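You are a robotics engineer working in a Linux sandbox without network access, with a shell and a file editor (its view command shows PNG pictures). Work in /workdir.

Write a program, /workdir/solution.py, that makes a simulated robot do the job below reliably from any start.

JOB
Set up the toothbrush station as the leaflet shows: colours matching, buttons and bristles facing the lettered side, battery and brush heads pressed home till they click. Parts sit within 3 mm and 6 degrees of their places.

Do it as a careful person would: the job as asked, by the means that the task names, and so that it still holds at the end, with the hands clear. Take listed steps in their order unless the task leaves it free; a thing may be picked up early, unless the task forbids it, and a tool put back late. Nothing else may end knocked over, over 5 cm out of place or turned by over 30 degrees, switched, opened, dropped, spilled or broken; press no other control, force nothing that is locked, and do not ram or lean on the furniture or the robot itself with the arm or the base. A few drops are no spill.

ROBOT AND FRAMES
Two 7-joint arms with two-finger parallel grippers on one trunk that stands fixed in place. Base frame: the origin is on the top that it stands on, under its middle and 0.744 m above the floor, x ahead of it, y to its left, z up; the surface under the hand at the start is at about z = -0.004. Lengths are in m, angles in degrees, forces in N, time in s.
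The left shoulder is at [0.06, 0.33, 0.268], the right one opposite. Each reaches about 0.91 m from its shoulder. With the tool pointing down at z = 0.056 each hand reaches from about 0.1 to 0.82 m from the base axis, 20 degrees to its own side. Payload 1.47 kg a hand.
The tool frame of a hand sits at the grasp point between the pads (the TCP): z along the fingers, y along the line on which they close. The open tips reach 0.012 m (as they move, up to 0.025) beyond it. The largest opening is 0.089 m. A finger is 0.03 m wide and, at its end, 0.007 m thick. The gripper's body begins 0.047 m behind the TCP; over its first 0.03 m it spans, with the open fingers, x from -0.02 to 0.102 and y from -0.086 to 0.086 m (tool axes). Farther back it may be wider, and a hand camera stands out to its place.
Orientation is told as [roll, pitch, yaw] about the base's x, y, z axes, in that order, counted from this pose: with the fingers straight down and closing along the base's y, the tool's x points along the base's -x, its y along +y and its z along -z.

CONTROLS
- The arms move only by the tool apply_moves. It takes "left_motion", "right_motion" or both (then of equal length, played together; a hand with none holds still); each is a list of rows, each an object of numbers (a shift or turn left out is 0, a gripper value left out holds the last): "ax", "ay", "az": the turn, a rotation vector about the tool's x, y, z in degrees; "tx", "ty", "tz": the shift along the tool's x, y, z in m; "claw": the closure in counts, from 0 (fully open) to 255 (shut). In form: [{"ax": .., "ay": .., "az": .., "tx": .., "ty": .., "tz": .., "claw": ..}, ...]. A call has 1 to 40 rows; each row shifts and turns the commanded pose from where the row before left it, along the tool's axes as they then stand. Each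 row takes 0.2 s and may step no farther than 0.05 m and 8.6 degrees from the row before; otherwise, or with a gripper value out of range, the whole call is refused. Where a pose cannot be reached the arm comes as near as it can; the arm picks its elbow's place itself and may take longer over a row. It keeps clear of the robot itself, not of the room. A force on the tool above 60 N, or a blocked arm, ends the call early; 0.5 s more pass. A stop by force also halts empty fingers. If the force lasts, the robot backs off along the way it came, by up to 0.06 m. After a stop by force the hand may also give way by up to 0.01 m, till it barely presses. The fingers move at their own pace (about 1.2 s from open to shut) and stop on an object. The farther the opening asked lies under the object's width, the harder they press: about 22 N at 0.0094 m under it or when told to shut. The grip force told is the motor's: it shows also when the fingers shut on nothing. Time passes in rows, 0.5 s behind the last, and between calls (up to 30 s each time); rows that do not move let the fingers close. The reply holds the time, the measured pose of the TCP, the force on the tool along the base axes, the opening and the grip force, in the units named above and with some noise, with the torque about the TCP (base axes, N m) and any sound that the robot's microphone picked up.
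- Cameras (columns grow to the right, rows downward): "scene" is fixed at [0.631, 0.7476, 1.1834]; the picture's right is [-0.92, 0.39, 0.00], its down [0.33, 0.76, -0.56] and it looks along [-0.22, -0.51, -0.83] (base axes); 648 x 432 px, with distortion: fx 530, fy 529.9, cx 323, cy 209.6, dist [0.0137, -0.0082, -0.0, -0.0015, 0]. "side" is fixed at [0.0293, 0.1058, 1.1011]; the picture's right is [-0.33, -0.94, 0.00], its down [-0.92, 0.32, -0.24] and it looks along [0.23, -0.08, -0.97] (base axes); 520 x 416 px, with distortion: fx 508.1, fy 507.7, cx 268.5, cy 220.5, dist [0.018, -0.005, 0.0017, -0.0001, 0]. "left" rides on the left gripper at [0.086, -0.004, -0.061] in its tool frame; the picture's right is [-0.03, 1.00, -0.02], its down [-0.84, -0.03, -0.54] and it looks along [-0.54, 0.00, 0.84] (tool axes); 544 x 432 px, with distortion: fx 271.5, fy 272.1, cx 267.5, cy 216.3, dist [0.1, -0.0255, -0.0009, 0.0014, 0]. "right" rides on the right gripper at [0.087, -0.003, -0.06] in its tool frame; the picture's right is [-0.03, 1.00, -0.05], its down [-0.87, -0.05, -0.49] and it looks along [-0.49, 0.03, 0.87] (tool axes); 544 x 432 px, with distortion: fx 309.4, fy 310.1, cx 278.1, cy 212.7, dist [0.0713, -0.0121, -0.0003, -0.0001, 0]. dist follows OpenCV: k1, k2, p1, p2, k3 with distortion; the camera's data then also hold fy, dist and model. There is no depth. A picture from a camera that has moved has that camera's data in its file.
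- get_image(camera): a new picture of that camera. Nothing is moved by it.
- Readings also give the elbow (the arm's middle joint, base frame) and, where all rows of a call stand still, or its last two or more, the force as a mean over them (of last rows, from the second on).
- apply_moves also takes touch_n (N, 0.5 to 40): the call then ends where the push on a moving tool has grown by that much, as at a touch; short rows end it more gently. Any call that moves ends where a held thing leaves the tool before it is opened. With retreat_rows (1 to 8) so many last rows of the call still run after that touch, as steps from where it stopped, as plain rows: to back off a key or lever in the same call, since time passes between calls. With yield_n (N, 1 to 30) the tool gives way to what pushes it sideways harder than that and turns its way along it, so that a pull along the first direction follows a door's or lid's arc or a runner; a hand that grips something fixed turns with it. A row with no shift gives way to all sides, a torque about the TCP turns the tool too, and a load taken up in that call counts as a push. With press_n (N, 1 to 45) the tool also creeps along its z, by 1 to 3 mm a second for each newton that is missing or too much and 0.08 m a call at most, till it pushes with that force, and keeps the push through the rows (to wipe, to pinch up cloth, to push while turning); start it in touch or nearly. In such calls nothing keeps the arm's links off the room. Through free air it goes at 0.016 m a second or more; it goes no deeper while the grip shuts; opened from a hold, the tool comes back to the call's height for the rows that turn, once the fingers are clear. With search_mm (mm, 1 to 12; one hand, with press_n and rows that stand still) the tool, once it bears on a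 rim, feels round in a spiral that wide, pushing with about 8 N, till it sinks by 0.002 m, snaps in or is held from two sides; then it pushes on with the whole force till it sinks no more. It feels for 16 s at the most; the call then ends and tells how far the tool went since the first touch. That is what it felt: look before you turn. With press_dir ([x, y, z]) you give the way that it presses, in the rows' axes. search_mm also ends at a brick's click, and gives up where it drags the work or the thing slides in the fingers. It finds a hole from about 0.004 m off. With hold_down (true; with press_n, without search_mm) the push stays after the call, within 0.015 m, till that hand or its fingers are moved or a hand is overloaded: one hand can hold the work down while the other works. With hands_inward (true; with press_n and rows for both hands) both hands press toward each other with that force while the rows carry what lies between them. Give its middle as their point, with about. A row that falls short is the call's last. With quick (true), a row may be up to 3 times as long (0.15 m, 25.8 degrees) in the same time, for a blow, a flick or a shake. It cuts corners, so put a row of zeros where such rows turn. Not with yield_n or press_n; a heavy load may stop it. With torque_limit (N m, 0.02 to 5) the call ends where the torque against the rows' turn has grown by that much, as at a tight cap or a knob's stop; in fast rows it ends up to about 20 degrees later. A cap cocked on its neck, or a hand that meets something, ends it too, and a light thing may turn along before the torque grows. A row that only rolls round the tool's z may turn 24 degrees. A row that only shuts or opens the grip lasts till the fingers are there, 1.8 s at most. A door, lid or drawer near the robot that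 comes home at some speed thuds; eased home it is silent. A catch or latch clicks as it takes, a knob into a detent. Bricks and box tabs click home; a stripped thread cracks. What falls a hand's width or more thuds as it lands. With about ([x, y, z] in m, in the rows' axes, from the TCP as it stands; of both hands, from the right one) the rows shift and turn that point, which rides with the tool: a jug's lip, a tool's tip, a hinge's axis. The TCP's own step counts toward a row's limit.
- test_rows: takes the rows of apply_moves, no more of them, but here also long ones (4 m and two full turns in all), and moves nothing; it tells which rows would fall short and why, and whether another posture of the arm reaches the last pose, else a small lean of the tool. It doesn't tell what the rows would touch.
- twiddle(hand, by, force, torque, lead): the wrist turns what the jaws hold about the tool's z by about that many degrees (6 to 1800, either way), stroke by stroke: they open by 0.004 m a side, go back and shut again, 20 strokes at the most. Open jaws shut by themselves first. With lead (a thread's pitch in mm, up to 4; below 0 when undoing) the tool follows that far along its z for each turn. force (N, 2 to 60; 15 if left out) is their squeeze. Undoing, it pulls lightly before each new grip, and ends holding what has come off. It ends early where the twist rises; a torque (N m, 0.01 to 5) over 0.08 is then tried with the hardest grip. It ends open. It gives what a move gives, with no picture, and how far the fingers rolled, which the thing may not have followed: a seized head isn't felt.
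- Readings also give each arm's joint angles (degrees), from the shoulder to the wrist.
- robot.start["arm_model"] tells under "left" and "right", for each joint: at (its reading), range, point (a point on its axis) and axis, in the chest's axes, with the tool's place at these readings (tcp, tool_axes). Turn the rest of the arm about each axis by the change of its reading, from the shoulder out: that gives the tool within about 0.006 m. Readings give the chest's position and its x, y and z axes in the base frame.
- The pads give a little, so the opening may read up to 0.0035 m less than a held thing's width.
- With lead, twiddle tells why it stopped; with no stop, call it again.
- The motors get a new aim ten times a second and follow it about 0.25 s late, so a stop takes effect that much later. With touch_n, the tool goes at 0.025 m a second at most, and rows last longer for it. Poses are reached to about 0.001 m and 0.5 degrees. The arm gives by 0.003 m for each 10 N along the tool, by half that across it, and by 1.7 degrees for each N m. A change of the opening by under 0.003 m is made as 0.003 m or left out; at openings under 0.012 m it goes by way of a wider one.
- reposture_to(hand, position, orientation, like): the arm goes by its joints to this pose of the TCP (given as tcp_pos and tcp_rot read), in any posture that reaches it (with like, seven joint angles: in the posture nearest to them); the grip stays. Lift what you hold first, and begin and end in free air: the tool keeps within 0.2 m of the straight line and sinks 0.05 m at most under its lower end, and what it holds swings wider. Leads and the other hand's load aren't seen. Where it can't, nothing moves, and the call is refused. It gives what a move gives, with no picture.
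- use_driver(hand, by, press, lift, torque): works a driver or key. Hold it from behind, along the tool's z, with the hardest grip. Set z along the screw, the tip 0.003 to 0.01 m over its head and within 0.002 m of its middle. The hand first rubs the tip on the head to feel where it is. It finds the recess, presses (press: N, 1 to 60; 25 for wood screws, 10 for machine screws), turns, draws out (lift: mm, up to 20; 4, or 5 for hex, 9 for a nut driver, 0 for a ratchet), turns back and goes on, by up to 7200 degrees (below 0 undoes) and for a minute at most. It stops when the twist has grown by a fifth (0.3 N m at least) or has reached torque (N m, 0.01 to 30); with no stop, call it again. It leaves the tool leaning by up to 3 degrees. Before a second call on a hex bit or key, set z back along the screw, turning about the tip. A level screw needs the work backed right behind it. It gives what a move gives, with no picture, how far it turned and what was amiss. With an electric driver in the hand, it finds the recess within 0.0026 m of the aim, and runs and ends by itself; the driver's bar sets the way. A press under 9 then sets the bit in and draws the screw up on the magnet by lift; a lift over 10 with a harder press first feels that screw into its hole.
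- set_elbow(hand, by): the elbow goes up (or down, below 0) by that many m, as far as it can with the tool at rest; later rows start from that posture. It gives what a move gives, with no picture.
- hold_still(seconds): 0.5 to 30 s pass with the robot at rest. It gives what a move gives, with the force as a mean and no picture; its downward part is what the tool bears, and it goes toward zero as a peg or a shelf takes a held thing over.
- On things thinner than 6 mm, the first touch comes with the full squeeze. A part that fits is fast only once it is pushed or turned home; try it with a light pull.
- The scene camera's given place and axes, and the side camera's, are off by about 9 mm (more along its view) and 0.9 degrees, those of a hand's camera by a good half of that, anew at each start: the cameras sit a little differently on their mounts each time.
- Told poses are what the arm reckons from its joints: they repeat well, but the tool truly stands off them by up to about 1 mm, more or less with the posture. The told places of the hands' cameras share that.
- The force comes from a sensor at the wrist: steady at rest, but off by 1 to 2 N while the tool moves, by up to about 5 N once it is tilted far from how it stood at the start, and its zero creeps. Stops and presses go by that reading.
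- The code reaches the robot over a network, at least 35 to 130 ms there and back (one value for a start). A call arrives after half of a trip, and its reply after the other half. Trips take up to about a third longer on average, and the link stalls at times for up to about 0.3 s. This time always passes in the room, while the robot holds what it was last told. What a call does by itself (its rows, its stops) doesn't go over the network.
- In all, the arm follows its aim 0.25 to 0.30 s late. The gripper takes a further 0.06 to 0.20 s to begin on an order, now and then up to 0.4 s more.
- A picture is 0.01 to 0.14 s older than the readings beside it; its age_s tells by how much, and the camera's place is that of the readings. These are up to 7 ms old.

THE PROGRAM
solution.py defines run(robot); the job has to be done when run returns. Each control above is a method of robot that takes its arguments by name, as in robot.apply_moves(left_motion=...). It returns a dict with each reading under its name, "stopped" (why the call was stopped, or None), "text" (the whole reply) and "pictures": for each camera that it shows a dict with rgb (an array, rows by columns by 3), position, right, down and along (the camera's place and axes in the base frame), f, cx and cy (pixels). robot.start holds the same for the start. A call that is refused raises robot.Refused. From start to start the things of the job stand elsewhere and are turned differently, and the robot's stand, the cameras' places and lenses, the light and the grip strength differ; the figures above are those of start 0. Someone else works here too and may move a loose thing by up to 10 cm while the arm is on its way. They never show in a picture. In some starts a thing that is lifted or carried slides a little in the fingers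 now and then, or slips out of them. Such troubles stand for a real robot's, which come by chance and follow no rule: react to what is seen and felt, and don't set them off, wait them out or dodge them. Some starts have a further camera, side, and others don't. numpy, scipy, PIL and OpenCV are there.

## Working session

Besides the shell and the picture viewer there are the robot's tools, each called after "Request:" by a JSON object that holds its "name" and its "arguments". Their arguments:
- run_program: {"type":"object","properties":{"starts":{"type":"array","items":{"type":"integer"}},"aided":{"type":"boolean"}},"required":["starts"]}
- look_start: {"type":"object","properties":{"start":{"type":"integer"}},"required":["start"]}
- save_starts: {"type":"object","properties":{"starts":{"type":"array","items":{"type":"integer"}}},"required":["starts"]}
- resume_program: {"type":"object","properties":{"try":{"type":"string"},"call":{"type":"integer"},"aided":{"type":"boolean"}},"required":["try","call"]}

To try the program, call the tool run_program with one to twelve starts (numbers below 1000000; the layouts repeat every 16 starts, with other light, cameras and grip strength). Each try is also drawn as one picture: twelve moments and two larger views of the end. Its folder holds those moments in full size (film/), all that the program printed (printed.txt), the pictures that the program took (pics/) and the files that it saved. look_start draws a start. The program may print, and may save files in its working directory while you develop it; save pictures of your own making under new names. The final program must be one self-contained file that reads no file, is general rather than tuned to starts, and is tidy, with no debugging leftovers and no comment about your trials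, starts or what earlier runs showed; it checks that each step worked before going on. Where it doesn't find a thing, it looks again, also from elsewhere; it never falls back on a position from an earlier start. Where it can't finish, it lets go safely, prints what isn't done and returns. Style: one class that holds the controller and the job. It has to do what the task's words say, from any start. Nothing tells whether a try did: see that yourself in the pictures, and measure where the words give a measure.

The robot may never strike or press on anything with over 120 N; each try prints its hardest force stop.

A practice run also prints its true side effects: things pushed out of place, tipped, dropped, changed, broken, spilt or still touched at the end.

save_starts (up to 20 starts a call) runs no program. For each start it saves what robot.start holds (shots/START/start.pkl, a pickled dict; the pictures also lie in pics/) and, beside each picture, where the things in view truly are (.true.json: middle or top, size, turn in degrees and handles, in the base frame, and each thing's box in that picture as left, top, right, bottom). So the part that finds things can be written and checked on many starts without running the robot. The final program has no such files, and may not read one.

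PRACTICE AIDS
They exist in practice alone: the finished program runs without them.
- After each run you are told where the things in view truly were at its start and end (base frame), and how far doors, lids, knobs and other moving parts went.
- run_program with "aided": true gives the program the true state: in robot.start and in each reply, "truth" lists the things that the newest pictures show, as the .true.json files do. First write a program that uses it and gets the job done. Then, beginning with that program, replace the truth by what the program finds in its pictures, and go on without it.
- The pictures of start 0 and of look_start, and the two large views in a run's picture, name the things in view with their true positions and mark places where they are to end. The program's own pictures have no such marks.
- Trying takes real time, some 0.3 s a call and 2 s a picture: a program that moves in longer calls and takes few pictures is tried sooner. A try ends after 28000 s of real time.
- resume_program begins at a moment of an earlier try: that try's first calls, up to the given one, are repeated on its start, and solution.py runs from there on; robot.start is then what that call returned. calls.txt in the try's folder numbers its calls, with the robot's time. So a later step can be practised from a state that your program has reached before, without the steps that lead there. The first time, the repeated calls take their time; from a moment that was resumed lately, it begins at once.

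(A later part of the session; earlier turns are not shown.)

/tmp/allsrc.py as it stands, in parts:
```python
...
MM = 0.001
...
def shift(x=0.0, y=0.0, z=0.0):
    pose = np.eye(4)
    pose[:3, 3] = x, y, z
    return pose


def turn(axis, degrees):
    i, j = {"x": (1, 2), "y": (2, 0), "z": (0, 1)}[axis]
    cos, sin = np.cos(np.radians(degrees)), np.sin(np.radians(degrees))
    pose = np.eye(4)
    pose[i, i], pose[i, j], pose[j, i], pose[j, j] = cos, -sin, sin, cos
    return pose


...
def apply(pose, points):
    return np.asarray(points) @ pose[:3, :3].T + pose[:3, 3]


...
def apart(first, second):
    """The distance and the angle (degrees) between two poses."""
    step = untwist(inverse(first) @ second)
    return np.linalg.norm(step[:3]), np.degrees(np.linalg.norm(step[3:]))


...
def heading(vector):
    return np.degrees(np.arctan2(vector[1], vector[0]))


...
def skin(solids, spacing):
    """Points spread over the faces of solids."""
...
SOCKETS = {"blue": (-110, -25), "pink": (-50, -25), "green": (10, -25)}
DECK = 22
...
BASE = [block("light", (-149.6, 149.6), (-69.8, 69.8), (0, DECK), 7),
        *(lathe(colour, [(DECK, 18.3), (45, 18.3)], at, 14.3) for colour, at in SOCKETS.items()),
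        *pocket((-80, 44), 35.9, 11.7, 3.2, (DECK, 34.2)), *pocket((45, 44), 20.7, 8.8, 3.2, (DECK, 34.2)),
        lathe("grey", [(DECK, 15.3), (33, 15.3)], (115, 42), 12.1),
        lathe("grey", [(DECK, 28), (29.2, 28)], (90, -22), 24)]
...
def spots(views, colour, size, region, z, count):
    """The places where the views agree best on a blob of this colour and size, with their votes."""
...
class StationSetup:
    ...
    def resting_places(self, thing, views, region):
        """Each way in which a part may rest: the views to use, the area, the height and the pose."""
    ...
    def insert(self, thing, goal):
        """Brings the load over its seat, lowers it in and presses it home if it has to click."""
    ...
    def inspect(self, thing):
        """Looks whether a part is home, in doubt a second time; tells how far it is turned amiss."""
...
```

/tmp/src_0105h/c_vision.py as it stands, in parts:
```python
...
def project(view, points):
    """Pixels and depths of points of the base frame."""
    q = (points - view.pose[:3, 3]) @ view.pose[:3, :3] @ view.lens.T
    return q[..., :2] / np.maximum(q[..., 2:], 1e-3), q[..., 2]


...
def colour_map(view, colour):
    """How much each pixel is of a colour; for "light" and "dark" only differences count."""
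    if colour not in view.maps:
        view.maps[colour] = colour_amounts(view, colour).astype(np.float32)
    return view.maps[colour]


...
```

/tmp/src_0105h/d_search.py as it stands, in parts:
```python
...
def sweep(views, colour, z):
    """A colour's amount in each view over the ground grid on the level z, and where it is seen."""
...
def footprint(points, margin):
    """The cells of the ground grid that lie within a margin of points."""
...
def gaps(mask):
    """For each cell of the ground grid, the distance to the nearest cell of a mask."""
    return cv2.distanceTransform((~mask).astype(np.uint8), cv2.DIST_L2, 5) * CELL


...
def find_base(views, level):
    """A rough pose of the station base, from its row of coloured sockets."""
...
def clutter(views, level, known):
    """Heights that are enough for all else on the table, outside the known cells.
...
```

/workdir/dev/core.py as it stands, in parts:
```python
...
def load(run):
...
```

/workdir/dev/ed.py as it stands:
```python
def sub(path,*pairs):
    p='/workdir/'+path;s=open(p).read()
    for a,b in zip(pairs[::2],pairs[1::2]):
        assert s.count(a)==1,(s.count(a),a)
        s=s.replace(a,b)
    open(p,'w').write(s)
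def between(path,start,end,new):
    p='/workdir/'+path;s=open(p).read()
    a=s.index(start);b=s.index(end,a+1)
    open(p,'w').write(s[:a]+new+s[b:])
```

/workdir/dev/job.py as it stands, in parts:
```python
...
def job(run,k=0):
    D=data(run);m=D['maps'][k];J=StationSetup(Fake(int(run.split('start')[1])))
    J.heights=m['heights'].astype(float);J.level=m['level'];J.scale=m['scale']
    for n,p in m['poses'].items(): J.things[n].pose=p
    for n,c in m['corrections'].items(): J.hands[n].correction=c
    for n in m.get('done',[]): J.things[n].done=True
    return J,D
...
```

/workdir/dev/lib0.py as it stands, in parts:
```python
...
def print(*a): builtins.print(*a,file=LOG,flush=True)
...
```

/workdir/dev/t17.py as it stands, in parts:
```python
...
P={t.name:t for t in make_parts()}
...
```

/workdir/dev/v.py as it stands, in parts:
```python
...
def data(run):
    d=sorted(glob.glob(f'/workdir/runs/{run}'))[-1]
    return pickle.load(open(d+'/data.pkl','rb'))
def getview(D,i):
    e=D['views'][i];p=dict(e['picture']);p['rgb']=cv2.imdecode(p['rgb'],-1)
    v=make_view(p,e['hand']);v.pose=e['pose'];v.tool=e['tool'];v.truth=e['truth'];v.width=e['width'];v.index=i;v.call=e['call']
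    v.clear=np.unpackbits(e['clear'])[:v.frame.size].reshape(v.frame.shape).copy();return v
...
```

View /workdir/viz/sheet.png

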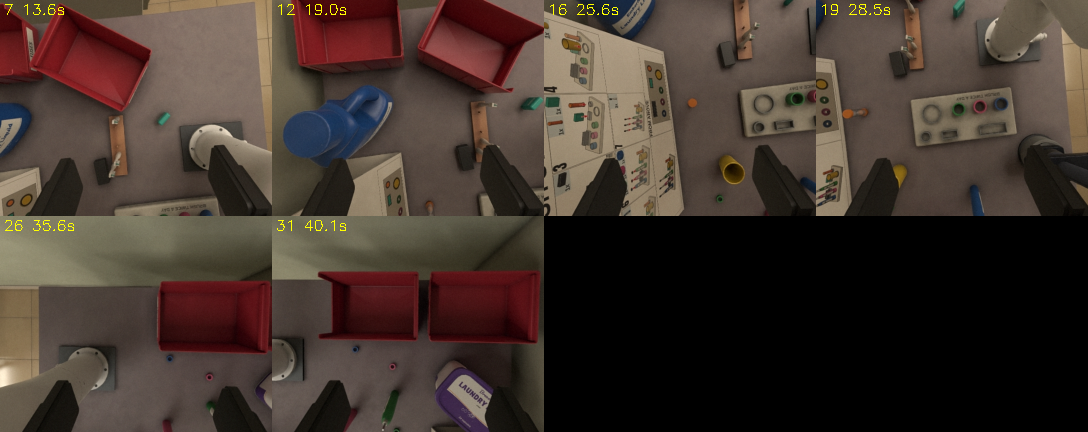

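```bash
cd /workdir && grep -n "^def sweep" -A42 src/*.py | cut -d- -f3- | cut -c1-150; grep -n "^def make_view" -B32 -A42 src/c_vision.py | cut -d- -f2- | cut -c1-150; grep -n "^def " -A3 dev/t17.py | head -30
```

```text
src/d_search.py:13:def sweep(views, colour, z):
    """A colour's amount in each view over the ground grid on the level z, and where it is seen."""
    grid = np.array([[CELL, 0, CORNER[0]], [0, CELL, CORNER[1]], [0, 0, z], [0, 0, 1]])
    size, flags = GROUND.shape[1::-1], cv2.INTER_LINEAR | cv2.WARP_INVERSE_MAP
    for view in views:
        warp = view.lens @ inverse(view.pose)[:3] @ grid
        ahead = GROUND @ view.pose[:2, 2] + (z * UP - view.pose[:3, 3]) @ view.pose[:3, 2] > 0.03
        seen = (cv2.warpPerspective(view.clear, warp, size, flags=flags) * ahead).astype(np.float32)
        yield cv2.warpPerspective(colour_map(view, colour), warp, size, flags=flags) * seen, seen


def footprint(points, margin):
    """The cells of the ground grid that lie within a margin of points."""
    cells = np.rint((points[:, :2] - CORNER) / CELL).astype(int)
    cells = cells[((cells >= 0) & (cells < GROUND.shape[1::-1])).all(1)]
    mask = np.zeros(GROUND.shape[:2], bool)
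    mask[cells[:, 1], cells[:, 0]] = True
    return gaps(mask) <= margin


def gaps(mask):
    """For each cell of the ground grid, the distance to the nearest cell of a mask."""
    return cv2.distanceTransform((~mask).astype(np.uint8), cv2.DIST_L2, 5) * CELL


def peaks(votes, least, region, count):
    """The cells in a region where votes over the ground grid are highest."""
    cells = np.argwhere((votes == ndimage.maximum_filter(votes, 9)) & (votes > least) & region)
    return sorted(map(tuple, cells), key=lambda cell: -votes[cell])[:count]


def spots(views, colour, size, region, z, count):
    """The places where the views agree best on a blob of this colour and size, with their votes."""
    total, weight = 0.0, 0.7
    for amount, seen in sweep(views, colour, z):
        inner, outer = (cv2.blur(amount, (width, width)) / (cv2.blur(seen, (width, width)) + 1e-3)
                        for width in (int(0.8 * size / CELL) | 1, int(3 * size / CELL) | 1))
        total, weight = total + np.sqrt(np.clip(inner - outer, 0, 1)) * seen, weight + seen
    votes = cv2.GaussianBlur(total / weight, (0, 0), 0.2 * size / CELL)
    return [(GROUND[cell], votes[cell]) for cell in peaks(votes, 0.12, region, count)]


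def line_mean(cells, yaw, near, far):
# ---------------------------------------------------------------- pictures

def camera_pose(picture):
    pose = shift(*picture["position"])
    axes = np.array([picture["right"], picture["down"], picture["along"]], float).T
    pose[:3, :3] = Rotation.from_matrix(axes).as_matrix()
    return pose


10:def make_view(picture, hand):
    """A picture freed of lens distortion and colour cast, with its camera."""
    rgb = np.asarray(picture["rgb"], np.float32)
    lens = np.array([[picture["f"], 0, picture["cx"]],
                     [0, picture.get("fy", picture["f"]), picture["cy"]], [0, 0, 1]], float)
    maps = cv2.initUndistortRectifyMap(lens, np.array(picture.get("dist", np.zeros(5)), float),
                                       None, lens, rgb.shape[1::-1], cv2.CV_32FC1)
    image = cv2.GaussianBlur(cv2.remap(rgb, *maps, cv2.INTER_CUBIC), (0, 0), 0.6).clip(0, 255)
    frame = cv2.remap(np.ones(rgb.shape[:2], np.uint8), *maps, cv2.INTER_NEAREST)
    frame = cv2.erode(frame, np.ones((7, 7), np.uint8), borderValue=0)
    pixels = cv2.blur(rgb, (5, 5))[::5, ::5].reshape(-1, 3) + 1
    greys = pixels[(pixels.min(1) > 0.6 * pixels.max(1)) & (pixels.max(1) > 40)]
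    if len(greys) > 100:
        image /= np.median(greys / greys.mean(1, keepdims=True), axis=0)
    told = camera_pose(picture)
    return Record(hand=hand, image=image, lens=lens, told=told, pose=told, frame=frame,
                  clear=frame, plain=frame, maps={})


def project(view, points):
    """Pixels and depths of points of the base frame."""
    q = (points - view.pose[:3, 3]) @ view.pose[:3, :3] @ view.lens.T
    return q[..., :2] / np.maximum(q[..., 2:], 1e-3), q[..., 2]


def sample(image, pixels):
    pixels = np.atleast_3d(pixels.T).T.astype(np.float32)
    return cv2.remap(image, pixels[..., 0], pixels[..., 1], cv2.INTER_LINEAR)


def blank(view, mask, points, margin):
    """Clears in a mask what the hull of some points covers."""
    pixels, depths = project(view, points)
    pixels = pixels[depths > 0.01]
    if len(pixels) > 2:
        hull = cv2.convexHull(np.round(pixels).astype(np.int32))
        cv2.fillConvexPoly(mask, hull, 0)
        cv2.polylines(mask, [hull], True, 0, 2 * margin + 1)


def ramp(values, low, high):
    return np.clip((values - low) / (high - low), 0, 1)

4:def model(x):
5-    n=x['name']
6-    for k,m in (('battery','battery'),('timer','timer'),('floss','floss'),('cup','cup'),('head',"blue handle's head")):
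7-        if k in n: return P[m]
--
9:def true_pose(x,s):
10-    t=model(x);return shift(*x['centre'])@turn('z',x['yaw'])@shift(z=-t.skin[:,2].max()/2*s)
11:def masked(D,i,s):
12-    v=getview(D,i)
13-    seen={}
14-    for j in range(i+1):
```

```bash
cd /workdir && sed -n 52,100p src/c_vision.py | cut -c1-150; grep -n "def getview" -A8 dev/*.py | head -12 | cut -c1-220; cat > dev/t78.py <<'E'
from job import *
D=data('035_start94')
for k in range(4):
    V=[getview(D,i) for i in range(8*k,8*k+8)]
    for c,at in SOCKETS.items():
        t=apply(shift(.202,-.122)@turn('z',2.4),np.array([*at,0])*MM*.954)[:2]
        S=spots(V,c,.04,True,.035,30)
        print(k,c,len(S),[(i,round(v,2),((p-t)*1000).round()) for i,(p,v) in enumerate(S) if np.linalg.norm(p-t)<.03])
v=getview(D,3);px=project(v,np.array([[.1,-.148,.03]]))[0][0].astype(int);print(px)
im=v.image[px[1]-30:px[1]+30,px[0]-110:px[0]+30];m=colour_map(v,'blue')[px[1]-30:px[1]+30,px[0]-110:px[0]+30]
cv2.imwrite('../viz/v.png',cv2.resize(np.vstack([im[...,::-1]*2,np.dstack([m]*3)*255]),None,fx=4,fy=4))
E
cd dev; python t78.py
```

```text
def colour_map(view, colour):
    """How much each pixel is of a colour; for "light" and "dark" only differences count."""
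    if colour not in view.maps:
        view.maps[colour] = colour_amounts(view, colour).astype(np.float32)
    return view.maps[colour]


def colour_amounts(view, colour):
    if colour in TINTS:
        tint = view.image @ np.float32(TINTS[colour])
        return ramp(tint - cv2.GaussianBlur(tint, (0, 0), 6).clip(0), 0.25, 1)
    hue, saturation, value = cv2.split(cv2.cvtColor(view.image, cv2.COLOR_RGB2HSV))
    saturation *= value / (value + 8)
    if colour in HUES:
        middle, width, vivid = HUES[colour]
        return ramp(np.abs(wrap(hue - middle)), width + 8, width) * ramp(saturation, vivid / 2, vivid)
    if colour == "white":
        return ramp(saturation, 0.34, 0.2)
    if colour == "black":
        darker = cv2.morphologyEx(colour_map(view, "dark"), cv2.MORPH_TOPHAT, np.ones((75, 75)))
        return (ramp(darker, 0.3, 1.3) * colour_map(view, "white") + colour_map(view, "dim")) / 2
    if colour == "pale":
        lighter = cv2.morphologyEx(colour_map(view, "light"), cv2.MORPH_TOPHAT, np.ones((31, 31)))
        return ramp(lighter, 0.7, 4) * colour_map(view, "white")
    if colour == "bristles":
        beside = cv2.dilate(colour_map(view, "pale"), np.ones((11, 11)))
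        return colour_map(view, "stripe") * (0.3 + 0.7 * beside) * ramp(np.abs(hue - 160), 70, 45)
    if colour in ("table", "dim"):
        return plain_grey(view)[colour == "dim"]
    if colour == "light":
        return 4 * np.log(view.image[..., 1:].mean(2) + 10)
    return -4 * np.log(value + 10)


def plain_grey(view):
    """The table, which is large, smooth and colourless, and the other greys that are no lighter."""
    shade = cv2.GaussianBlur(colour_map(view, "dark"), (0, 0), 0.9)
    edges = cv2.morphologyEx(shade, cv2.MORPH_GRADIENT, np.ones((3, 3)))
    grey = (colour_map(view, "white") > 0.5) & (view.clear > 0)
    smooth = ndimage.binary_erosion(grey & (edges < max(0.25, 3 * np.median(edges))), iterations=2)
    labels, _ = ndimage.label(smooth)
    sizes = np.bincount(labels.ravel(), smooth.ravel())
    shades = np.bincount(labels.ravel(), (shade * smooth).ravel()) / np.maximum(sizes, 1)
    usual = shades[sizes.argmax()]
    table = ((sizes > 0.04 * smooth.size) & (shades > usual - 1.2))[labels]
    table = ndimage.binary_dilation(table, iterations=4)
    return table, ndimage.binary_opening(grey & ~table & (shade > usual - 0.3), iterations=3)
dev/v.py:8:def getview(D,i):
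dev/v.py-9-    e=D['views'][i];p=dict(e['picture']);p['rgb']=cv2.imdecode(p['rgb'],-1)
dev/v.py-10-    v=make_view(p,e['hand']);v.pose=e['pose'];v.tool=e['tool'];v.truth=e['truth'];v.width=e['width'];v.index=i;v.call=e['call']
dev/v.py-11-    v.clear=np.unpackbits(e['clear'])[:v.frame.size].reshape(v.frame.shape).copy();return v
dev/v.py-12-def fit_images(run,ids,size=380):
dev/v.py-13-    D=data(run);ims=[];lab=[]
dev/v.py-14-    for k in ids:
dev/v.py-15-        f=D['fits'][k]
dev/v.py-16-        for i in f['views']:
0 blue 13 [(3, np.float32(0.37), array([-1., 10.]))]
0 pink 30 [(9, np.float32(0.4), array([-0., 10.]))]
0 green 5 [(1, np.float32(0.44), array([-0., 10.]))]
1 blue 12 [(4, np.float32(0.36), array([-1., 10.]))]
1 pink 30 [(10, np.float32(0.38), array([-0., 13.]))]
1 green 5 [(1, np.float32(0.42), array([-0., 10.]))]
2 blue 11 [(4, np.float32(0.28), array([-1.,  5.]))]
2 pink 28 [(17, np.float32(0.3), array([-3.,  5.]))]
2 green 4 [(1, np.float32(0.4), array([-0.,  5.]))]
3 blue 13 [(2, np.float32(0.45), array([-1.,  3.]))]
3 pink 30 [(1, np.float32(0.47), array([-0.,  3.]))]
3 green 5 [(1, np.float32(0.46), array([-0.,  3.]))]
[366 203][ WARN:0@2.827] global loadsave.cpp:1063 imwrite_ Unsupported depth image for selected encoder is fallbacked to CV_8U.
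```

View /workdir/viz/v.png

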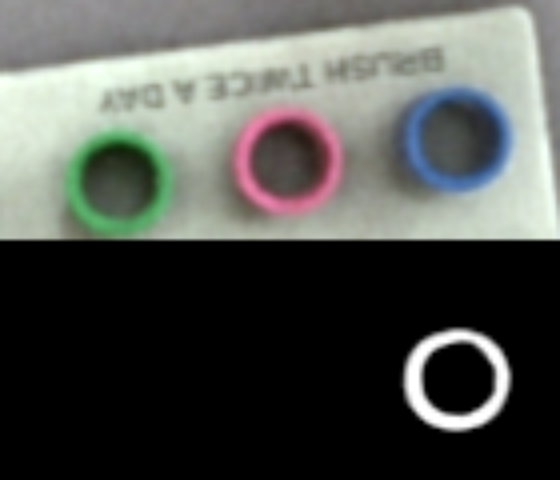

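```bash
cd /workdir && python - <<'E'
import sys; sys.path.insert(0,'dev')
from ed import *
between('src/d_search.py','def find_base(','def clutter(','''def find_base(views, level):
    """A rough pose of the station base, a row of coloured sockets on a light deck; or None."""
    light, seen = np.sum(list(sweep(views, "light", level + DECK * MM)), axis=0)
    best, most = None, 0.0
    for (first, _), (middle, _), (last, _) in itertools.product(
            *(spots(views, colour, 0.04, True, level + 0.035, 60) for colour in SOCKETS)):
        error = np.linalg.norm(middle - (first + last) / 2) + abs(np.linalg.norm(last - first) - 0.115)
        if error < 0.03:
            pose = (shift(*(first + middle + last) / 3, level) @ turn("z", heading(last - first))
                    @ shift(*-np.array(SOCKETS["pink"]) * MM))
            outside = gaps(footprint(apply(pose, skin(BASE, 5 * MM)), 0.004))
            deck, rim = (light[cells].sum() / (seen[cells].sum() + 1)
                         for cells in (outside == 0, np.abs(outside - 0.02) < 0.01))
            if (merit := deck - rim - 15 * error) > most:
                best, most = pose, merit
    return best


''')
E
python dev/build.py; cat > dev/t78.py <<'E'
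from job import *
import glob,os,sys,inspect,multiprocessing as mp
src=inspect.getsource(core.find_base).replace("            if (merit :=","            L.append((pose,deck-rim,error))\n            if (merit :=");core.L=[];exec(src,vars(core))
def one(f):
    run=f.split('/')[-2];D=pickle.load(open(f,'rb'))
    if len(D['views'])<20 or not D['maps'] or D['views'][0]['call']>15: return run,'skip'
    t=D['maps'][0]['poses']['base'];core.L.clear()
    p=core.find_base([getview(D,i) for i in range(8)],0.0)
    ok=lambda q:q is not None and apart(q,t)[0]<.03 and apart(q,t)[1]<15
    return run,ok(p),[(round(float(c),2),round(e*1000)) for q,c,e in core.L if ok(q)],'false',[(round(float(c),2),round(e*1000),q[:2,3].round(2).tolist()) for q,c,e in core.L if not ok(q)]
with mp.Pool(2) as P:
    for r in P.imap(one,sorted(glob.glob('../runs/0[123]*/data.pkl'))[::-1]): print(*r,flush=True)
E
cd dev; OMP_NUM_THREADS=1 timeout 550 python t78.py > /tmp/t78.txt 2>&1; wc -l /tmp/t78.txt; grep -v "false \[\]\|skip" /tmp/t78.txt | cut -c1-200 | head -30; grep False /tmp/t78.txt | head; grep -o "True \[([0-9.]*, [0-9]*" /tmp/t78.txt | tr -d '[(,' | awk '{print $2, $3}' | sort -n | sed -n '1,4p;$p'; grep -o "True \[([0-9.]*, [0-9]*" /tmp/t78.txt | awk '{print $3}' | sort -n | tail -4
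```

```text
2212 lines
107 /tmp/t78.txt
021_start27 True [(0.87, 0)] false [(-0.4, 28, [0.39, 0.17])]
0.25 0
0.4 8
0.4 8
0.41 11
1.6 4
10
11
11
12
```

```bash
cd /workdir && python - <<'E'
import sys; sys.path.insert(0,'dev')
from ed import *
sub('src/d_search.py','''    best, most = None, 0.0
    for (first''','''    best, most = None, -np.inf
    for (first''')
E
python dev/build.py; for s in 94 91; do f=runs/035_start$s/log.txt; n=$(grep -n "does not go in" $f | head -1 | cut -d: -f1); a=$(head -$n $f | grep -n "PLAN floss" | tail -1 | cut -d: -f1); echo == $s; head -$a $f | grep "truth floss\|search floss" | tail -2 | cut -c1-150; sed -n "${a},$((n+14))p" $f | grep -v " \. \|travel\|test" | cut -c1-135 | awk '/GAP /{printf "%s%s%s ", $5,$6,$7; next}{print}'; done
```

```text
2212 lines
== 94
[186 218] search floss [24, 25, 26, 27, 28, 29, 30, 31, 32, 33, 34, 35, 36, 37] 1.33 [ 0.188  -0.4228 -0.0061] yaw 42.7 lean 0.0
[433 611] search floss [72, 73] 1.42 [ 0.1883 -0.423  -0.0065] yaw 42.0 lean 0.0
[436 615] PLAN floss cost 7.7 pitch 42 spin -90 open 0.032 [ 0.2425 -0.0782  0.0145] yaw -177.8 lean 0.0
[441 627]   fit 48 floss [74] q 0.86 sh 1.00 d [-1.7  0.7  0. ] [-0.  -0.   1.2] [ 0.1866 -0.4222 -0.0065] yaw 43.2 lean 0.0
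[444 631] gripped 0.0145 0.0152
[452 644]    truth floss box [0.241, -0.078, 0.051] -178.0 3
[452 644]   fit 49 floss [75] q 0.54 sh 0.26 d [-0.4 -1.1 -0. ] [ 0.  0. -0.] [ 0.2415 -0.0794  0.0366] yaw -177.7 lean 0.2
[452 644]   fit 50 floss [75] q 0.52 sh 0.31 d [ 0.  -1.2  0.3] [-0.  -0.1 -0. ] [ 0.2419 -0.0794  0.0369] yaw -177.7 lean 0.2
[452 644]   fit 51 floss [75] q 0.55 sh 0.24 d [-0.4 -1.1 -0. ] [ 0.  0. -0.] [ 0.2415 -0.0793  0.0366] yaw -177.7 lean 0.2
[452 644]   fit 52 base [75] q 0.64 sh 0.40 d [ 1.3 -1.4  0. ] [-0.  -0.   0.2] [ 0.2025 -0.1233 -0.0065] yaw 2.5 lean 0.0
(0,0)9.0 (-1.3,0)8.9 (1.3,0)9.3 (0,-1.2)8.8 (0,1.2)9.2 [464 659]    truth station base [0.2, -0.122, 0.016] 2.0 0
[464 659]    truth floss box [0.243, -0.079, 0.051] -177.0 3
[464 659]   fit 53 floss [76] q 0.46 sh 0.25 d [0.1 0.3 0. ] [ 0. -0.  0.] [ 0.2435 -0.0799  0.037 ] yaw -177.1 lean 0.3
[464 659]   fit 54 floss [76] q 0.46 sh 0.24 d [-0.3  0.3  0.3] [ 0.  -0.5 -0. ] [ 0.2432 -0.0799  0.0374] yaw -177.1 lean 0.5
[464 659]   fit 55 floss [76] q 0.46 sh 0.25 d [0.1 0.3 0. ] [0. 0. 0.] [ 0.2435 -0.0799  0.037 ] yaw -177.1 lean 0.3
[464 659]   fit 56 base [76] q 0.66 sh 0.39 d [-1.4 -0.5  0. ] [-0. -0.  0.] [ 0.2011 -0.1237 -0.0065] yaw 2.5 lean 0.0
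(0,0)9.0 (-1.2,-1.1)9.0 (1.2,1.1)9.0 (-1.2,1.1)9.1 (1.2,-1.1)9.1 (-2.6,0)9.2 (2.6,0)9.1 [480 679]    truth station base [0.197, -0.123, 0.016] 3.0 0
[480 679]    truth floss box [0.241, -0.08, 0.051] -178.0 3
[480 679]    truth sand timer [0.305, -0.078, 0.053] 167.0 0
[480 679]    truth battery pack [0.119, -0.085, 0.031] 3.0 0
[480 679]   fit 57 floss [77] q 0.48 sh 0.25 d [-0.1  0.1 -0. ] [0. 0. 0.] [ 0.2419 -0.0807  0.0368] yaw -177.7 lean 0.1
[480 679]   fit 58 floss [77] q 0.48 sh 0.25 d [ 0.3  0.1 -0.4] [-0.   0.5  0. ] [ 0.2422 -0.0807  0.0364] yaw -177.7 lean 0.5
[480 679]   fit 59 floss [77] q 0.48 sh 0.25 d [-0.1  0.1  0. ] [ 0. -0.  0.] [ 0.2419 -0.0807  0.0368] yaw -177.7 lean 0.1
[480 679]   fit 60 base [77] q 0.64 sh 0.40 d [-3.6 -0.9  0. ] [-0.  -0.   0.6] [ 0.1975 -0.1246 -0.0065] yaw 3.1 lean 0.0
[482 680]    truth floss box [0.237, -0.08, 0.051] -177.0 3
[482 680]   fit 61 floss [78] q 0.43 sh 0.23 d [ 0. -0.  0.] [ 0. -0.  0.] [ 0.2383 -0.0809  0.0368] yaw -177.2 lean 0.1
[482 680]   fit 62 floss [78] q 0.43 sh 0.23 d [-0.1 -0.   0.1] [ 0.  -0.2 -0. ] [ 0.2382 -0.0809  0.0369] yaw -177.2 lean 0.2
[482 680]   fit 63 floss [78] q 0.43 sh 0.23 d [ 0. -0.  0.] [ 0. -0.  0.] [ 0.2383 -0.0809  0.0368] yaw -177.2 lean 0.1
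[482 680]   fit 64 base [78] q 0.63 sh 0.40 d [ 0.2 -0.3  0. ] [-0.  -0.   0.1] [ 0.1977 -0.1249 -0.0065] yaw 3.1 lean 0.0
(0,0)18.5 [485 700] GAP2 floss [-0.2  0.9  8.6]
[486 702] TROUBLE the floss does not go in attempt>step>move_on>insert
[486 702] STATE
[494 714]    truth station base [0.195, -0.125, 0.016] 1.0 0
[494 714]    truth floss box [0.441, -0.119, 0.053] 82.0 3
[494 714]    truth sand timer [0.304, -0.082, 0.053] 165.0 0
[494 714]    truth battery pack [0.118, -0.085, 0.031] 1.0 0
[494 714]   fit 65 floss [79] q 0.42 sh 0.25 d [-0.3 -0.3  0. ] [-0. -0. -0.] [ 0.4399 -0.1201  0.0386] yaw 82.2 lean 0.1
[494 714]   fit 66 floss [79] q 0.38 sh 0.24 d [-0.1  0.8  1.1] [ 0.  -1.3 -0. ] [ 0.44   -0.119   0.0397] yaw 82.2 lean 1.3
[494 714]   fit 67 floss [79] q 0.41 sh 0.27 d [-0.3 -0.4  0. ] [-0.  0. -0.] [ 0.4399 -0.1201  0.0386] yaw 82.2 lean 0.1
== 91
[69 84] search floss [0, 1, 2, 3, 4, 5, 6, 7, 8, 9, 10, 11, 12, 13] 1.51 [ 0.1999 -0.2766 -0.0003] yaw 97.4 lean 0.0
[735 953] search floss [104, 105] 1.65 [ 0.1998 -0.2767 -0.    ] yaw 97.3 lean 0.0
[743 963] PLAN floss cost 18.0 pitch 30 spin -90 open 0.032 [ 0.2947 -0.1479  0.0209] yaw 17.1 lean 0.0
[750 979]   fit 167 floss [106] q 0.78 sh 1.00 d [-0.4 -0.5  0. ] [-0.   0.  -1.1] [ 0.1994 -0.2772 -0.    ] yaw 96.3 lean 0.0
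[753 983] gripped 0.0144 0.0152
[759 993]    truth floss box [0.295, -0.148, 0.064] -163.0 1
[759 993]   fit 168 floss [107] q 0.25 sh 0.36 d [ 0.1 -0.4 -0. ] [-0. -0.  0.] [ 0.2946 -0.1488  0.0427] yaw 17.0 lean 0.3
[759 993]   fit 169 floss [107] q 0.72 sh 0.35 d [3.8 1.2 6. ] [-0.  -7.2 -0. ] [ 0.2983 -0.1472  0.0486] yaw 17.1 lean 7.3
[759 993]   fit 170 floss [107] q 0.18 sh 0.21 d [4.4 1.3 0. ] [-0. -0.  0.] [ 0.2988 -0.147   0.0427] yaw 17.0 lean 0.3
[759 993]   fit 171 base [107] q 0.68 sh 0.46 d [-0.5  0.4  0. ] [-0.  -0.   0.1] [ 0.3228 -0.095  -0.    ] yaw -162.8 lean 0.0
[761 994]    truth floss box [0.293, -0.148, 0.059] -163.0 7
[761 994]   fit 172 floss [108] q 0.67 sh 0.35 d [0.1 0.2 0. ] [ 0.  0. -0.] [ 0.2945 -0.1476  0.0433] yaw 17.0 lean 0.2
[761 994]   fit 173 floss [108] q 0.68 sh 0.35 d [-0.3 -0.3  0.6] [-0.   0.9 -0. ] [ 0.2941 -0.1481  0.0438] yaw 17.0 lean 1.0
[761 994]   fit 174 floss [108] q 0.67 sh 0.35 d [0.1 0.2 0. ] [ 0.  0. -0.] [ 0.2945 -0.1476  0.0433] yaw 17.0 lean 0.2
[761 994]   fit 175 base [108] q 0.68 sh 0.42 d [-0.2 -0.   0. ] [-0. -0.  0.] [ 0.3226 -0.0951 -0.    ] yaw -162.8 lean 0.0
(0,0)14.6 (-1.3,0)14.8 (1.3,0)14.6 (0,-1.2)14.7 (0,1.2)14.7 [773 1009]   fit 176 floss [109] q 0.66 sh 0.35 d [-0.3  0.2  0. ] [ 0.  0. -0.] [ 0.2932 -0.1467  0.0429] yaw 17.0 lean 0.2
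[773 1009]   fit 177 floss [109] q 0.69 sh 0.32 d [-0.9  0.2  1.6] [-0.   1.7 -0. ] [ 0.2926 -0.1467  0.0446] yaw 17.0 lean 1.7
[773 1009]   fit 178 floss [109] q 0.66 sh 0.35 d [-0.2  0.1  0. ] [ 0.  0. -0.] [ 0.2932 -0.1467  0.0429] yaw 17.0 lean 0.2
[773 1009]   fit 179 base [109] q 0.70 sh 0.40 d [-0.1  0.1  0. ] [-0. -0. -0.] [ 0.3224 -0.095  -0.    ] yaw -162.8 lean 0.0
(0,0)14.7 (-1.2,-1.1)14.8 (1.2,1.1)14.5 (-1.2,1.1)15.2 (1.2,-1.1)14.3 (-2.6,0)15.2 (2.6,0)14.2 [789 1028]   fit 180 floss [110] q 0.64 sh 0.35 d [0.  0.2 0. ] [ 0.  0. -0.] [ 0.2945 -0.1477  0.0429] yaw 17.0 lean 0.2
[789 1028]   fit 181 floss [110] q 0.67 sh 0.35 d [-0.9 -0.6 -0. ] [-0.   2.5  0. ] [ 0.2935 -0.1485  0.0428] yaw 17.0 lean 2.7
[789 1028]   fit 182 floss [110] q 0.65 sh 0.35 d [0.  0.1 0. ] [ 0.  0. -0.] [ 0.2945 -0.1477  0.0429] yaw 17.0 lean 0.2
[789 1028]   fit 183 base [110] q 0.68 sh 0.41 d [ 0. -0.  0.] [-0. -0. -0.] [ 0.3224 -0.095  -0.    ] yaw -162.8 lean 0.0
(0,0)14.8 [792 1038] GAP2 floss [ 4.7 -1.9  7.8]
[793 1039] TROUBLE the floss does not go in attempt>step>move_on>insert
[793 1039] STATE
[801 1047]    truth station base [0.323, -0.098, 0.021] -162.0 0
[801 1047]    truth floss box [0.239, 0.02, 0.061] 177.0 7
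[801 1047]    truth sand timer [0.232, -0.169, 0.058] 43.0 0
[801 1047]   fit 184 floss [111] q 0.35 sh 0.35 d [ 0.3 -0.1  0. ] [0. 0. 0.] [0.2402 0.02   0.0451] yaw -3.0 lean 0.3
[801 1047]   fit 185 floss [111] q 0.48 sh 0.32 d [-2.1 -0.6 -0.6] [-0.   4.8  0. ] [0.2377 0.0195 0.0444] yaw -3.0 lean 5.0
[801 1047]   fit 186 floss [111] q 0.34 sh 0.35 d [ 0.3 -0.   0. ] [0. 0. 0.] [0.2401 0.0201 0.0451] yaw -3.0 lean 0.3
```

```bash
cd /workdir && python dev/v.py 035_91:168 035_91:169 035_94:49 035_94:50 2>&1 | tail -3; python -c "
import cv2;print(cv2.imread('/workdir/viz/v.png').shape)"
```

```text
(380, 948, 3)
```

View /workdir/viz/v.png

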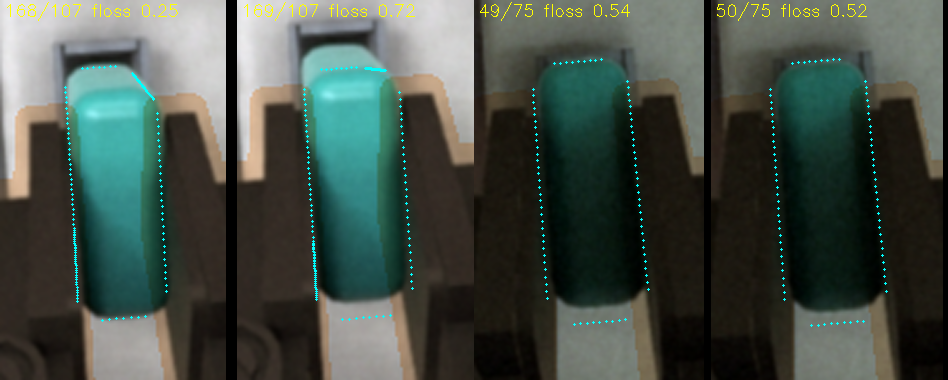

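```bash
cd /workdir && sed -n 54,172p src/d_search.py | cut -c1-150; grep -h "search pink" runs/035_start94/log.txt | cut -c1-200 | sed 's/\[[0-9, ]*\] //2' | head -5
```

```text
def line_mean(cells, yaw, near, far):
    """The mean of a grid's cells along a line, from near to far on both sides of each cell."""
    half = int(far / CELL) + 1
    kernel = np.zeros((2 * half + 1, 2 * half + 1), np.float32)
    line = around(np.radians([[yaw], [yaw + 180]]), np.linspace(near, far, 60), 0)
    np.add.at(kernel, tuple(np.rint(half + line / CELL).astype(int).T[1::-1]), 1)
    return cv2.filter2D(np.float32(cells), -1, kernel / kernel.sum())


def streaks(views, length, region, z):
    """The places, votes and headings of the best slim white streaks of this length."""
    shown = [(np.where(seen > 0.99, light, np.nan), white)
             for (light, seen), (white, _) in zip(sweep(views, "light", z), sweep(views, "white", z))]
    votes = []
    for yaw in range(0, 180, 10):
        across, ridges = around(np.radians(yaw + 90), 0.008 / CELL, 0)[:2], []
        for light, white in shown:
            beside = (cv2.warpAffine(light, np.c_[np.eye(2), side * across], light.shape[::-1]) for side in (-1, 1))
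            ridges.append(white * np.clip((light - np.maximum(*beside)) / 0.7, -0.3, 1))
        total, weight = np.nansum(ridges, 0), np.isfinite(ridges).sum(0)
        along, beyond = (line_mean(total, yaw, *span) / (line_mean(weight, yaw, *span) + 0.7)
                         for span in length * np.array([(0, 0.48), (0.55, 0.7)]))
        votes.append(along - beyond.clip(0))
    yaws, votes = 10 * np.argmax(votes, 0), np.max(votes, 0)
    return [(GROUND[cell], min(votes[cell], 0.6), yaws[cell]) for cell in peaks(votes, 0.2, region, 4)]


def in_sight(view, points):
    pixels, depths = project(view, points)
    return (depths > 0.02) & (sample(view.clear, pixels)[0] > 0)


def best_views(views, points, count):
    """The nearest views that show a fair part of some points."""
    showing = [view for view in views if in_sight(view, points).mean() > 0.3]
    return sorted(showing, key=lambda view: np.linalg.norm(view.pose[:3, 3] - points.mean(0)))[:count]


def mark_evidence(views, thing, pose, scale):
    """Above zero where a thing's mark shows at this pose, below zero where it is missed."""
    if thing.mark is None:
        return 0.0
    colour, points, normal = thing.mark
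    total = 0.0
    for view, spin in itertools.product(views, {0, 180} & set(thing.twins)):
        face = pose @ turn("z", spin)
        places = apply(face, points * scale)
        facing = unit(view.pose[:3, 3] - places[0]) @ face[:3, :3] @ normal
        if facing > 0.2 and in_sight(view, places).all():
            amounts = sample(colour_map(view, colour), project(view, places)[0])
            total += facing * (np.percentile(amounts, 92 if colour in TINTS else 40) - 0.25)
    return total / max(len(views), 1)


def faced(views, thing, pose, scale):
    """A pose that is rolled so that the thing's panel, if it has one, lies where its colour is missing."""
    for solid in (solid for solid in thing.solids if solid.form == "panel"):
        angles, votes = np.radians(np.arange(-90, 270, 2)), 0.0
        rings = apply(pose, around(angles, solid.r - MM, solid.z[1] + MM * np.c_[[-20, -7, 6]]) * scale)
        for view in views:
            facing = np.cos(angles - np.radians(heading(apply(inverse(pose), view.pose[:3, 3]))))
            low, high, above = sample(colour_map(view, solid.colour), project(view, rings)[0])
            votes += ramp(facing, 0.2, 0.7) * in_sight(view, rings).all(0) * (above - 2 * np.maximum(low, high))
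        scores = (ndimage.uniform_filter1d(votes, int(np.degrees(solid.angle)) | 1, mode="wrap")
                  + 0.1 * ndimage.gaussian_filter1d(votes, 25, mode="wrap"))
        pose = pose @ turn("z", 2 * scores.argmax())
    return pose


def right_way_up(views, thing, fit, scale):
    """Of a fit and its upside-down twin, the one that the outline and the thing's mark speak for."""
    if lean(fit.pose) < 45 and not (thing.mark and thing.mark[2][2]):
        return fit
    twin = fit.pose @ shift(z=thing.length * scale) @ turn("y", 180)
    twin = fit_pose(views, thing.solids, faced(views, thing, twin, scale), scale, (1.5, 1.5, 0, 0, 0, 1))
    return max(fit, twin, key=lambda fit: fit.quality + 4 * mark_evidence(views, thing, fit.pose, scale))


def guesses(views, thing, scale, region, rest):
    """For each place where a thing may rest: a point of it there, its vote and rough poses."""
    lying, yaws = lean(rest) > 45, range(0, 360, 30)
    if abs(rest[2, 2]) > 0.5:
        yaws = yaws[:1] if thing.spins == ALL_ROUND else yaws[:12 // len(thing.twins)]
    for colour, point in thing.beacons:
        beacon = apply(rest, point * scale)
        pose = shift(*-beacon[:2]) @ rest
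        if colour != "white":
            size = 7 * MM if colour == "bristles" else thing.girth * scale
            count = 4 if colour in HUES else 3 if colour == "bristles" and lying else 8
            for spot, vote in spots(views, colour, size, region, beacon[2], count):
                yield point * scale, vote, [shift(*spot) @ turn("z", yaw) @ pose for yaw in yaws]
        elif lying:
            plain = [altered(view, clear=view.clear * view.plain) for view in views]
            for spot, vote, yaw in streaks(plain, thing.length * scale, region, beacon[2]):
                yield point * scale, vote, [shift(*spot) @ turn("z", yaw + end) @ pose @ shift(z=along)
                                            for end in (-90, 90) for along in (-0.008, 0, 0.008)]


def sightings(views, thing, scale, region, rest, uneven):
    """Fits of a thing within a region; it rests like at this pose, but is turned any way.

    Where the thing or the ground is uneven, it may lie aslant.
    """
    variants = [np.eye(4), *(thing.variants if lean(rest) > 45 or thing.spins == SQUARE else ())]
    for pivot, vote, poses in guesses(views, thing, scale, region, rest):
        slack, turning = 2 + 100 * thing.girth * scale, len(poses) > 1 or len(thing.twins) == 1
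        spread = np.array([slack, slack, 0, 0, 0, 12 * turning])
        near = best_views(views, apply(poses[0], thing.skin[::7] * scale if uneven else [pivot]), 5)
        best = best_fit(fit_pose(near[:3], thing.solids, pose, scale, spread, pivot, rounds=1) for pose in poses)
        start = faced(near, thing, best.pose, scale)
        fit = best_fit(fit_pose(near, thing.solids, start @ variant, scale, spread / 2, pivot)
                       for variant in (variants if best.quality > 0.25 else variants[:1]))
        if uneven and fit.quality > 0.25:
            aslant = best_fit(fit_pose(near, thing.solids, start, scale, (2, 2, 4, 7, 7, 3), pivot)
                              for start in (fit.pose, raised(fit.pose, 0.006)))
            fit = aslant if aslant.quality > fit.quality + 0.12 else fit
        yield altered(right_way_up(near, thing, fit, scale), vote=vote)

[186 218] search pink handle 1.18 [ 0.296   0.1702 -0.0061] yaw -50.5 lean 0.0
[186 218] search pink collar 1.1 [ 0.4162  0.315  -0.0061] yaw 0.0 lean 0.0
[186 218] search pink handle's head 1.25 [ 0.3353 -0.3048  0.0034] yaw -100.3 lean 0.0
[637 901] search pink handle 1.4 [ 0.2973  0.1692 -0.0065] yaw -52.0 lean 0.0
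[680 961] search pink handle 1.25 [ 0.1797 -0.1054  0.0272] yaw 89.5 lean 90.0
```

```bash
cd /workdir && cat > dev/t79.py <<'E'
from job import *
import glob,multiprocessing as mp
core.note=lambda *a:None
def one(f):
    run=f.split('/')[-2];D=pickle.load(open(f,'rb'))
    if len(D['maps'])<3 or D['views'][0]['call']>15 or D['maps'][0]['call']>90: return run,'skip'
    del D;J,D=job(run,2);J.heights=D['maps'][0]['heights'].astype(float);V=[getview(D,i) for i in range(14)];J.depth=.77
    for v in V: v.pose=v.told@D['maps'][0]['corrections'][v.hand]
    P={t.name:t.pose for t in J.parts};out=[]
    for t in J.parts: t.pose=None
    for t in sorted(J.parts,key=lambda t:t.least):
        if P[t.name] is not None and t.beacons[0][0]!='bristles':
            seen,area,lift,rest=next(J.resting_places(t,V,True));c,p=t.beacons[0];b=apply(P[t.name],p*J.scale)
            S=spots(V,c,t.girth*J.scale,area,b[2],30);k=[i for i,(s,v) in enumerate(S) if np.linalg.norm(s-b[:2])<.02]
            if not k or k[0]>1: out.append((t.name,k[:1]))
        t.pose=P[t.name]
    return run,out
with mp.Pool(2,maxtasksperchild=3) as P:
    for r in P.imap(one,sorted(glob.glob('../runs/0[123]*/data.pkl'))[::-1]): print(*r,flush=True)
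E
cd dev; OMP_NUM_THREADS=1 timeout 560 python t79.py > /tmp/t79.txt 2>&1; wc -l /tmp/t79.txt; grep -v "\[\]$\|skip" /tmp/t79.txt | cut -c1-200 | head -40
```

```text
107 /tmp/t79.txt
035_start91 [('battery', [])]
035_start89 [('battery', [])]
035_start88 [('battery', [4])]
034_start82 [('battery', [2])]
034_start80 [('battery', [3])]
031_start0 [('battery', [2])]
030_start0 [('battery', [2])]
028_start0 [('battery', [2])]
026_start9 [('battery', [2])]
025_start59 [('battery', [])]
025_start57 [('battery', [3])]
025_start56 [('battery', [5])]
023_start39 [('battery', [])]
023_start34 [('battery', [4])]
023_start32 [('battery', [3])]
022_start30 [('battery', [])]
021_start27 [('battery', [])]
021_start24 [('battery', [])]
020_start18 [('battery', [2])]
020_start16 [('battery', [])]
019_start30 [('battery', [])]
019_start27 [('battery', [])]
019_start18 [('battery', [2])]
016_start24 [('battery', [4])]
016_start23 [('green collar', [])]
016_start16 [('battery', [3])]
015_start2 [('battery', [2])]
013_start9 [('battery', [2])]
013_start2 [('battery', [2])]
012_start8 [('battery', [5])]
012_start2 [('battery', [2])]
012_start0 [('battery', [2])]
010_start8 [('battery', [4])]
010_start3 [('timer', []), ('floss', []), ('blue handle', []), ('pink handle', []), ('green handle', []), ('blue collar', []), ('cup', []), ('battery', [])]
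010_start0 [('timer', []), ('floss', []), ('blue handle', []), ('pink handle', []), ('cup', []), ('battery', [])]
```

```bash
cd /workdir && for r in 035_start91 035_start89 025_start59 023_start39 022_start30 021_start24 020_start16; do echo == $r; grep -h "search battery\|TROUBLE\|PLAN" runs/$r/log.txt | sed 's/\[[0-9, ]*\] //2' | cut -c1-110 | awk '{print} /PLAN/{exit}' | head -8; done
```

```text
== 035_start91
[69 84] search battery 1.51 [ 0.2465 -0.4735  0.0098] yaw -116.1 lean 90.0
[130 198] search battery 1.51 [ 0.2467 -0.4734  0.0101] yaw -116.1 lean 90.0
[133 212] PLAN battery cost 2.8 pitch -15 spin 148 open 0.084 [ 0.3935 -0.2053  0.0101] yaw -156.1 lean 90.0
== 035_start89
[67 78] search battery 1.15 [ 0.3346 -0.4618  0.0011] yaw -56.9 lean 90.0
[111 165] search battery 0.99 [ 0.3344 -0.4606  0.0012] yaw -57.7 lean 90.0
[128 207] search battery 1.14 None
[155 237] search battery 1.14 None
[185 291] search battery 1.15 [ 0.3345 -0.4609  0.0012] yaw -57.3 lean 90.0
[188 310] PLAN battery cost 8.1 pitch -30 spin 165 open 0.083 [ 0.2    -0.32   -0.0088] yaw -177.3 lean 0.0
== 025_start59
[69 87] search battery 1.37 [ 0.2463 -0.4725  0.0104] yaw -116.1 lean 90.0
[158 255] search battery 1.44 [ 0.2463 -0.4726  0.0097] yaw -116.3 lean 90.0
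[160 255] PLAN battery cost 3.1 pitch -15 spin -4 open 0.084 [ 0.3935 -0.2053  0.0097] yaw -156.3 lean 90.0
== 023_start39
[68 86] search battery 1.4 [ 0.1534 -0.4657  0.0079] yaw -46.8 lean 90.0
[142 254] search battery 1.39 [ 0.1531 -0.4659  0.0082] yaw -46.4 lean 90.0
[146 288] PLAN battery cost 9.3 pitch 53 spin 60 open 0.085 [ 0.16    0.1    -0.0021] yaw 53.6 lean 0.0
== 022_start30
[66 77] search battery 1.37 [ 0.3898 -0.2857  0.0056] yaw 97.9 lean 90.0
[131 210] search battery 1.34 [ 0.3885 -0.285   0.005 ] yaw 97.8 lean 90.0
[133 210] PLAN battery cost 2.9 pitch -15 spin 11 open 0.084 [ 0.435  -0.2445  0.005 ] yaw -162.2 lean 90.0
== 021_start24
[66 76] search battery 1.21 [ 0.4048 -0.3593  0.0098] yaw 135.2 lean 90.0
[152 236] search battery 1.2 [ 0.4041 -0.3595  0.0109] yaw 135.7 lean 90.0
[162 259] PLAN cup cost 1.0 pitch 0 spin -135 open 0.073 [ 0.3    -0.12    0.0005] yaw 40.0 lean 0.0
== 020_start16
[66 74] search battery 1.17 [ 0.3425 -0.3299  0.0072] yaw -31.8 lean 90.0
[106 160] search battery 1.07 [ 0.3421 -0.3315  0.007 ] yaw -32.1 lean 90.0
[170 269] search battery 1.09 [ 0.345  -0.3177  0.0296] yaw -117.1 lean 90.0
[172 269] PLAN battery cost 1.5 pitch -15 spin 0 open 0.05 [ 0.2042 -0.0623  0.0296] yaw 102.9 lean 90.0
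```

```bash
cd /workdir && f=runs/035_start94/log.txt; n=$(grep -n "no room" $f | head -1 | cut -d: -f1); sed -n "$((n-130)),$((n+110))p" $f | grep "search\|PLAN\|TROUBLE\|truth brush" | cut -c1-170; f=runs/035_start95/log.txt; n=$(grep -n "does not reach" $f | head -1 | cut -d: -f1);  sed -n "$((n-6)),$((n))p" $f | cut -c1-260
```

```text
[1528 2215]    truth brush head [0.092, -0.157, 0.191] 4.0 1
[1549 2252] search pink handle's head [236, 237] 1.26 [ 0.336  -0.3036  0.0031] yaw -97.0 lean 0.0
[1558 2260] PLAN pink handle's head cost 2.0 pitch 0 spin -180 open 0.028 [ 0.1493 -0.1487  0.1509] yaw 5.6 lean 0.0
[1572 2280]    truth brush head [0.15, -0.151, 0.22] 7.0 0
[1591 2303]    truth brush head [0.149, -0.151, 0.191] 6.0 0
[1606 2324] search green handle's head [243, 244] 1.47 [ 0.3183 -0.4309  0.0031] yaw -98.7 lean 0.0
[1610 2327] TROUBLE there is no room to take the green handle's head attempt>step>move_on>make_room>set_aside
[1620 2340] search green handle's head [246, 247] 1.49 [ 0.3183 -0.4312  0.0031] yaw -98.2 lean 0.0
[1627 2346] PLAN green handle's head cost 2.6 pitch 0 spin 0 open 0.019 [ 0.2064 -0.1421  0.1509] yaw 5.6 lean 0.0
[1642 2382]    truth brush head [0.207, -0.144, 0.219] 5.0 1
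[1662 2404]    truth brush head [0.206, -0.144, 0.19] 6.0 0
[814 1180] PLAN green collar cost 0.6 pitch 0 spin -45 open 0.035 [0.2982 0.0922 0.1377] yaw -14.8 lean 0.0
[815 1180]    test right hand would fall short: row 1 (row 1: the arm would meet the robot's body; short by 0.003 m and 0.0 degrees; another posture of the arm reaches the last pose)
[815 1180] travel 0.4 0.38 spin 320
[816 1182]     . apply r 3  [0.2802, -0.5197, 0.4305] [-0.1, 0.1, 89.9] F [1.4, -0.6, -0.5] w 0.0357 q [  8 -40 -28 112 -18 104  72] 
[817 1188]     . repos r 0  [0.2117, 0.1964, 0.2635] [-0.1, -0.1, 45.1] F [1.0, -0.6, -0.6] w 0.0357 q [  70   14    4   94   -1   72 -150] 
[818 1188]    test right hand would fall short: row 1, 2, 3 (row 1: the arm would meet the other arm; short by 0.024 m and 0.0 degrees; another posture of the arm reaches the last pose)
[818 1188] TROUBLE the arm does not reach its goal attempt>step>move_on>take>seize>travel
```

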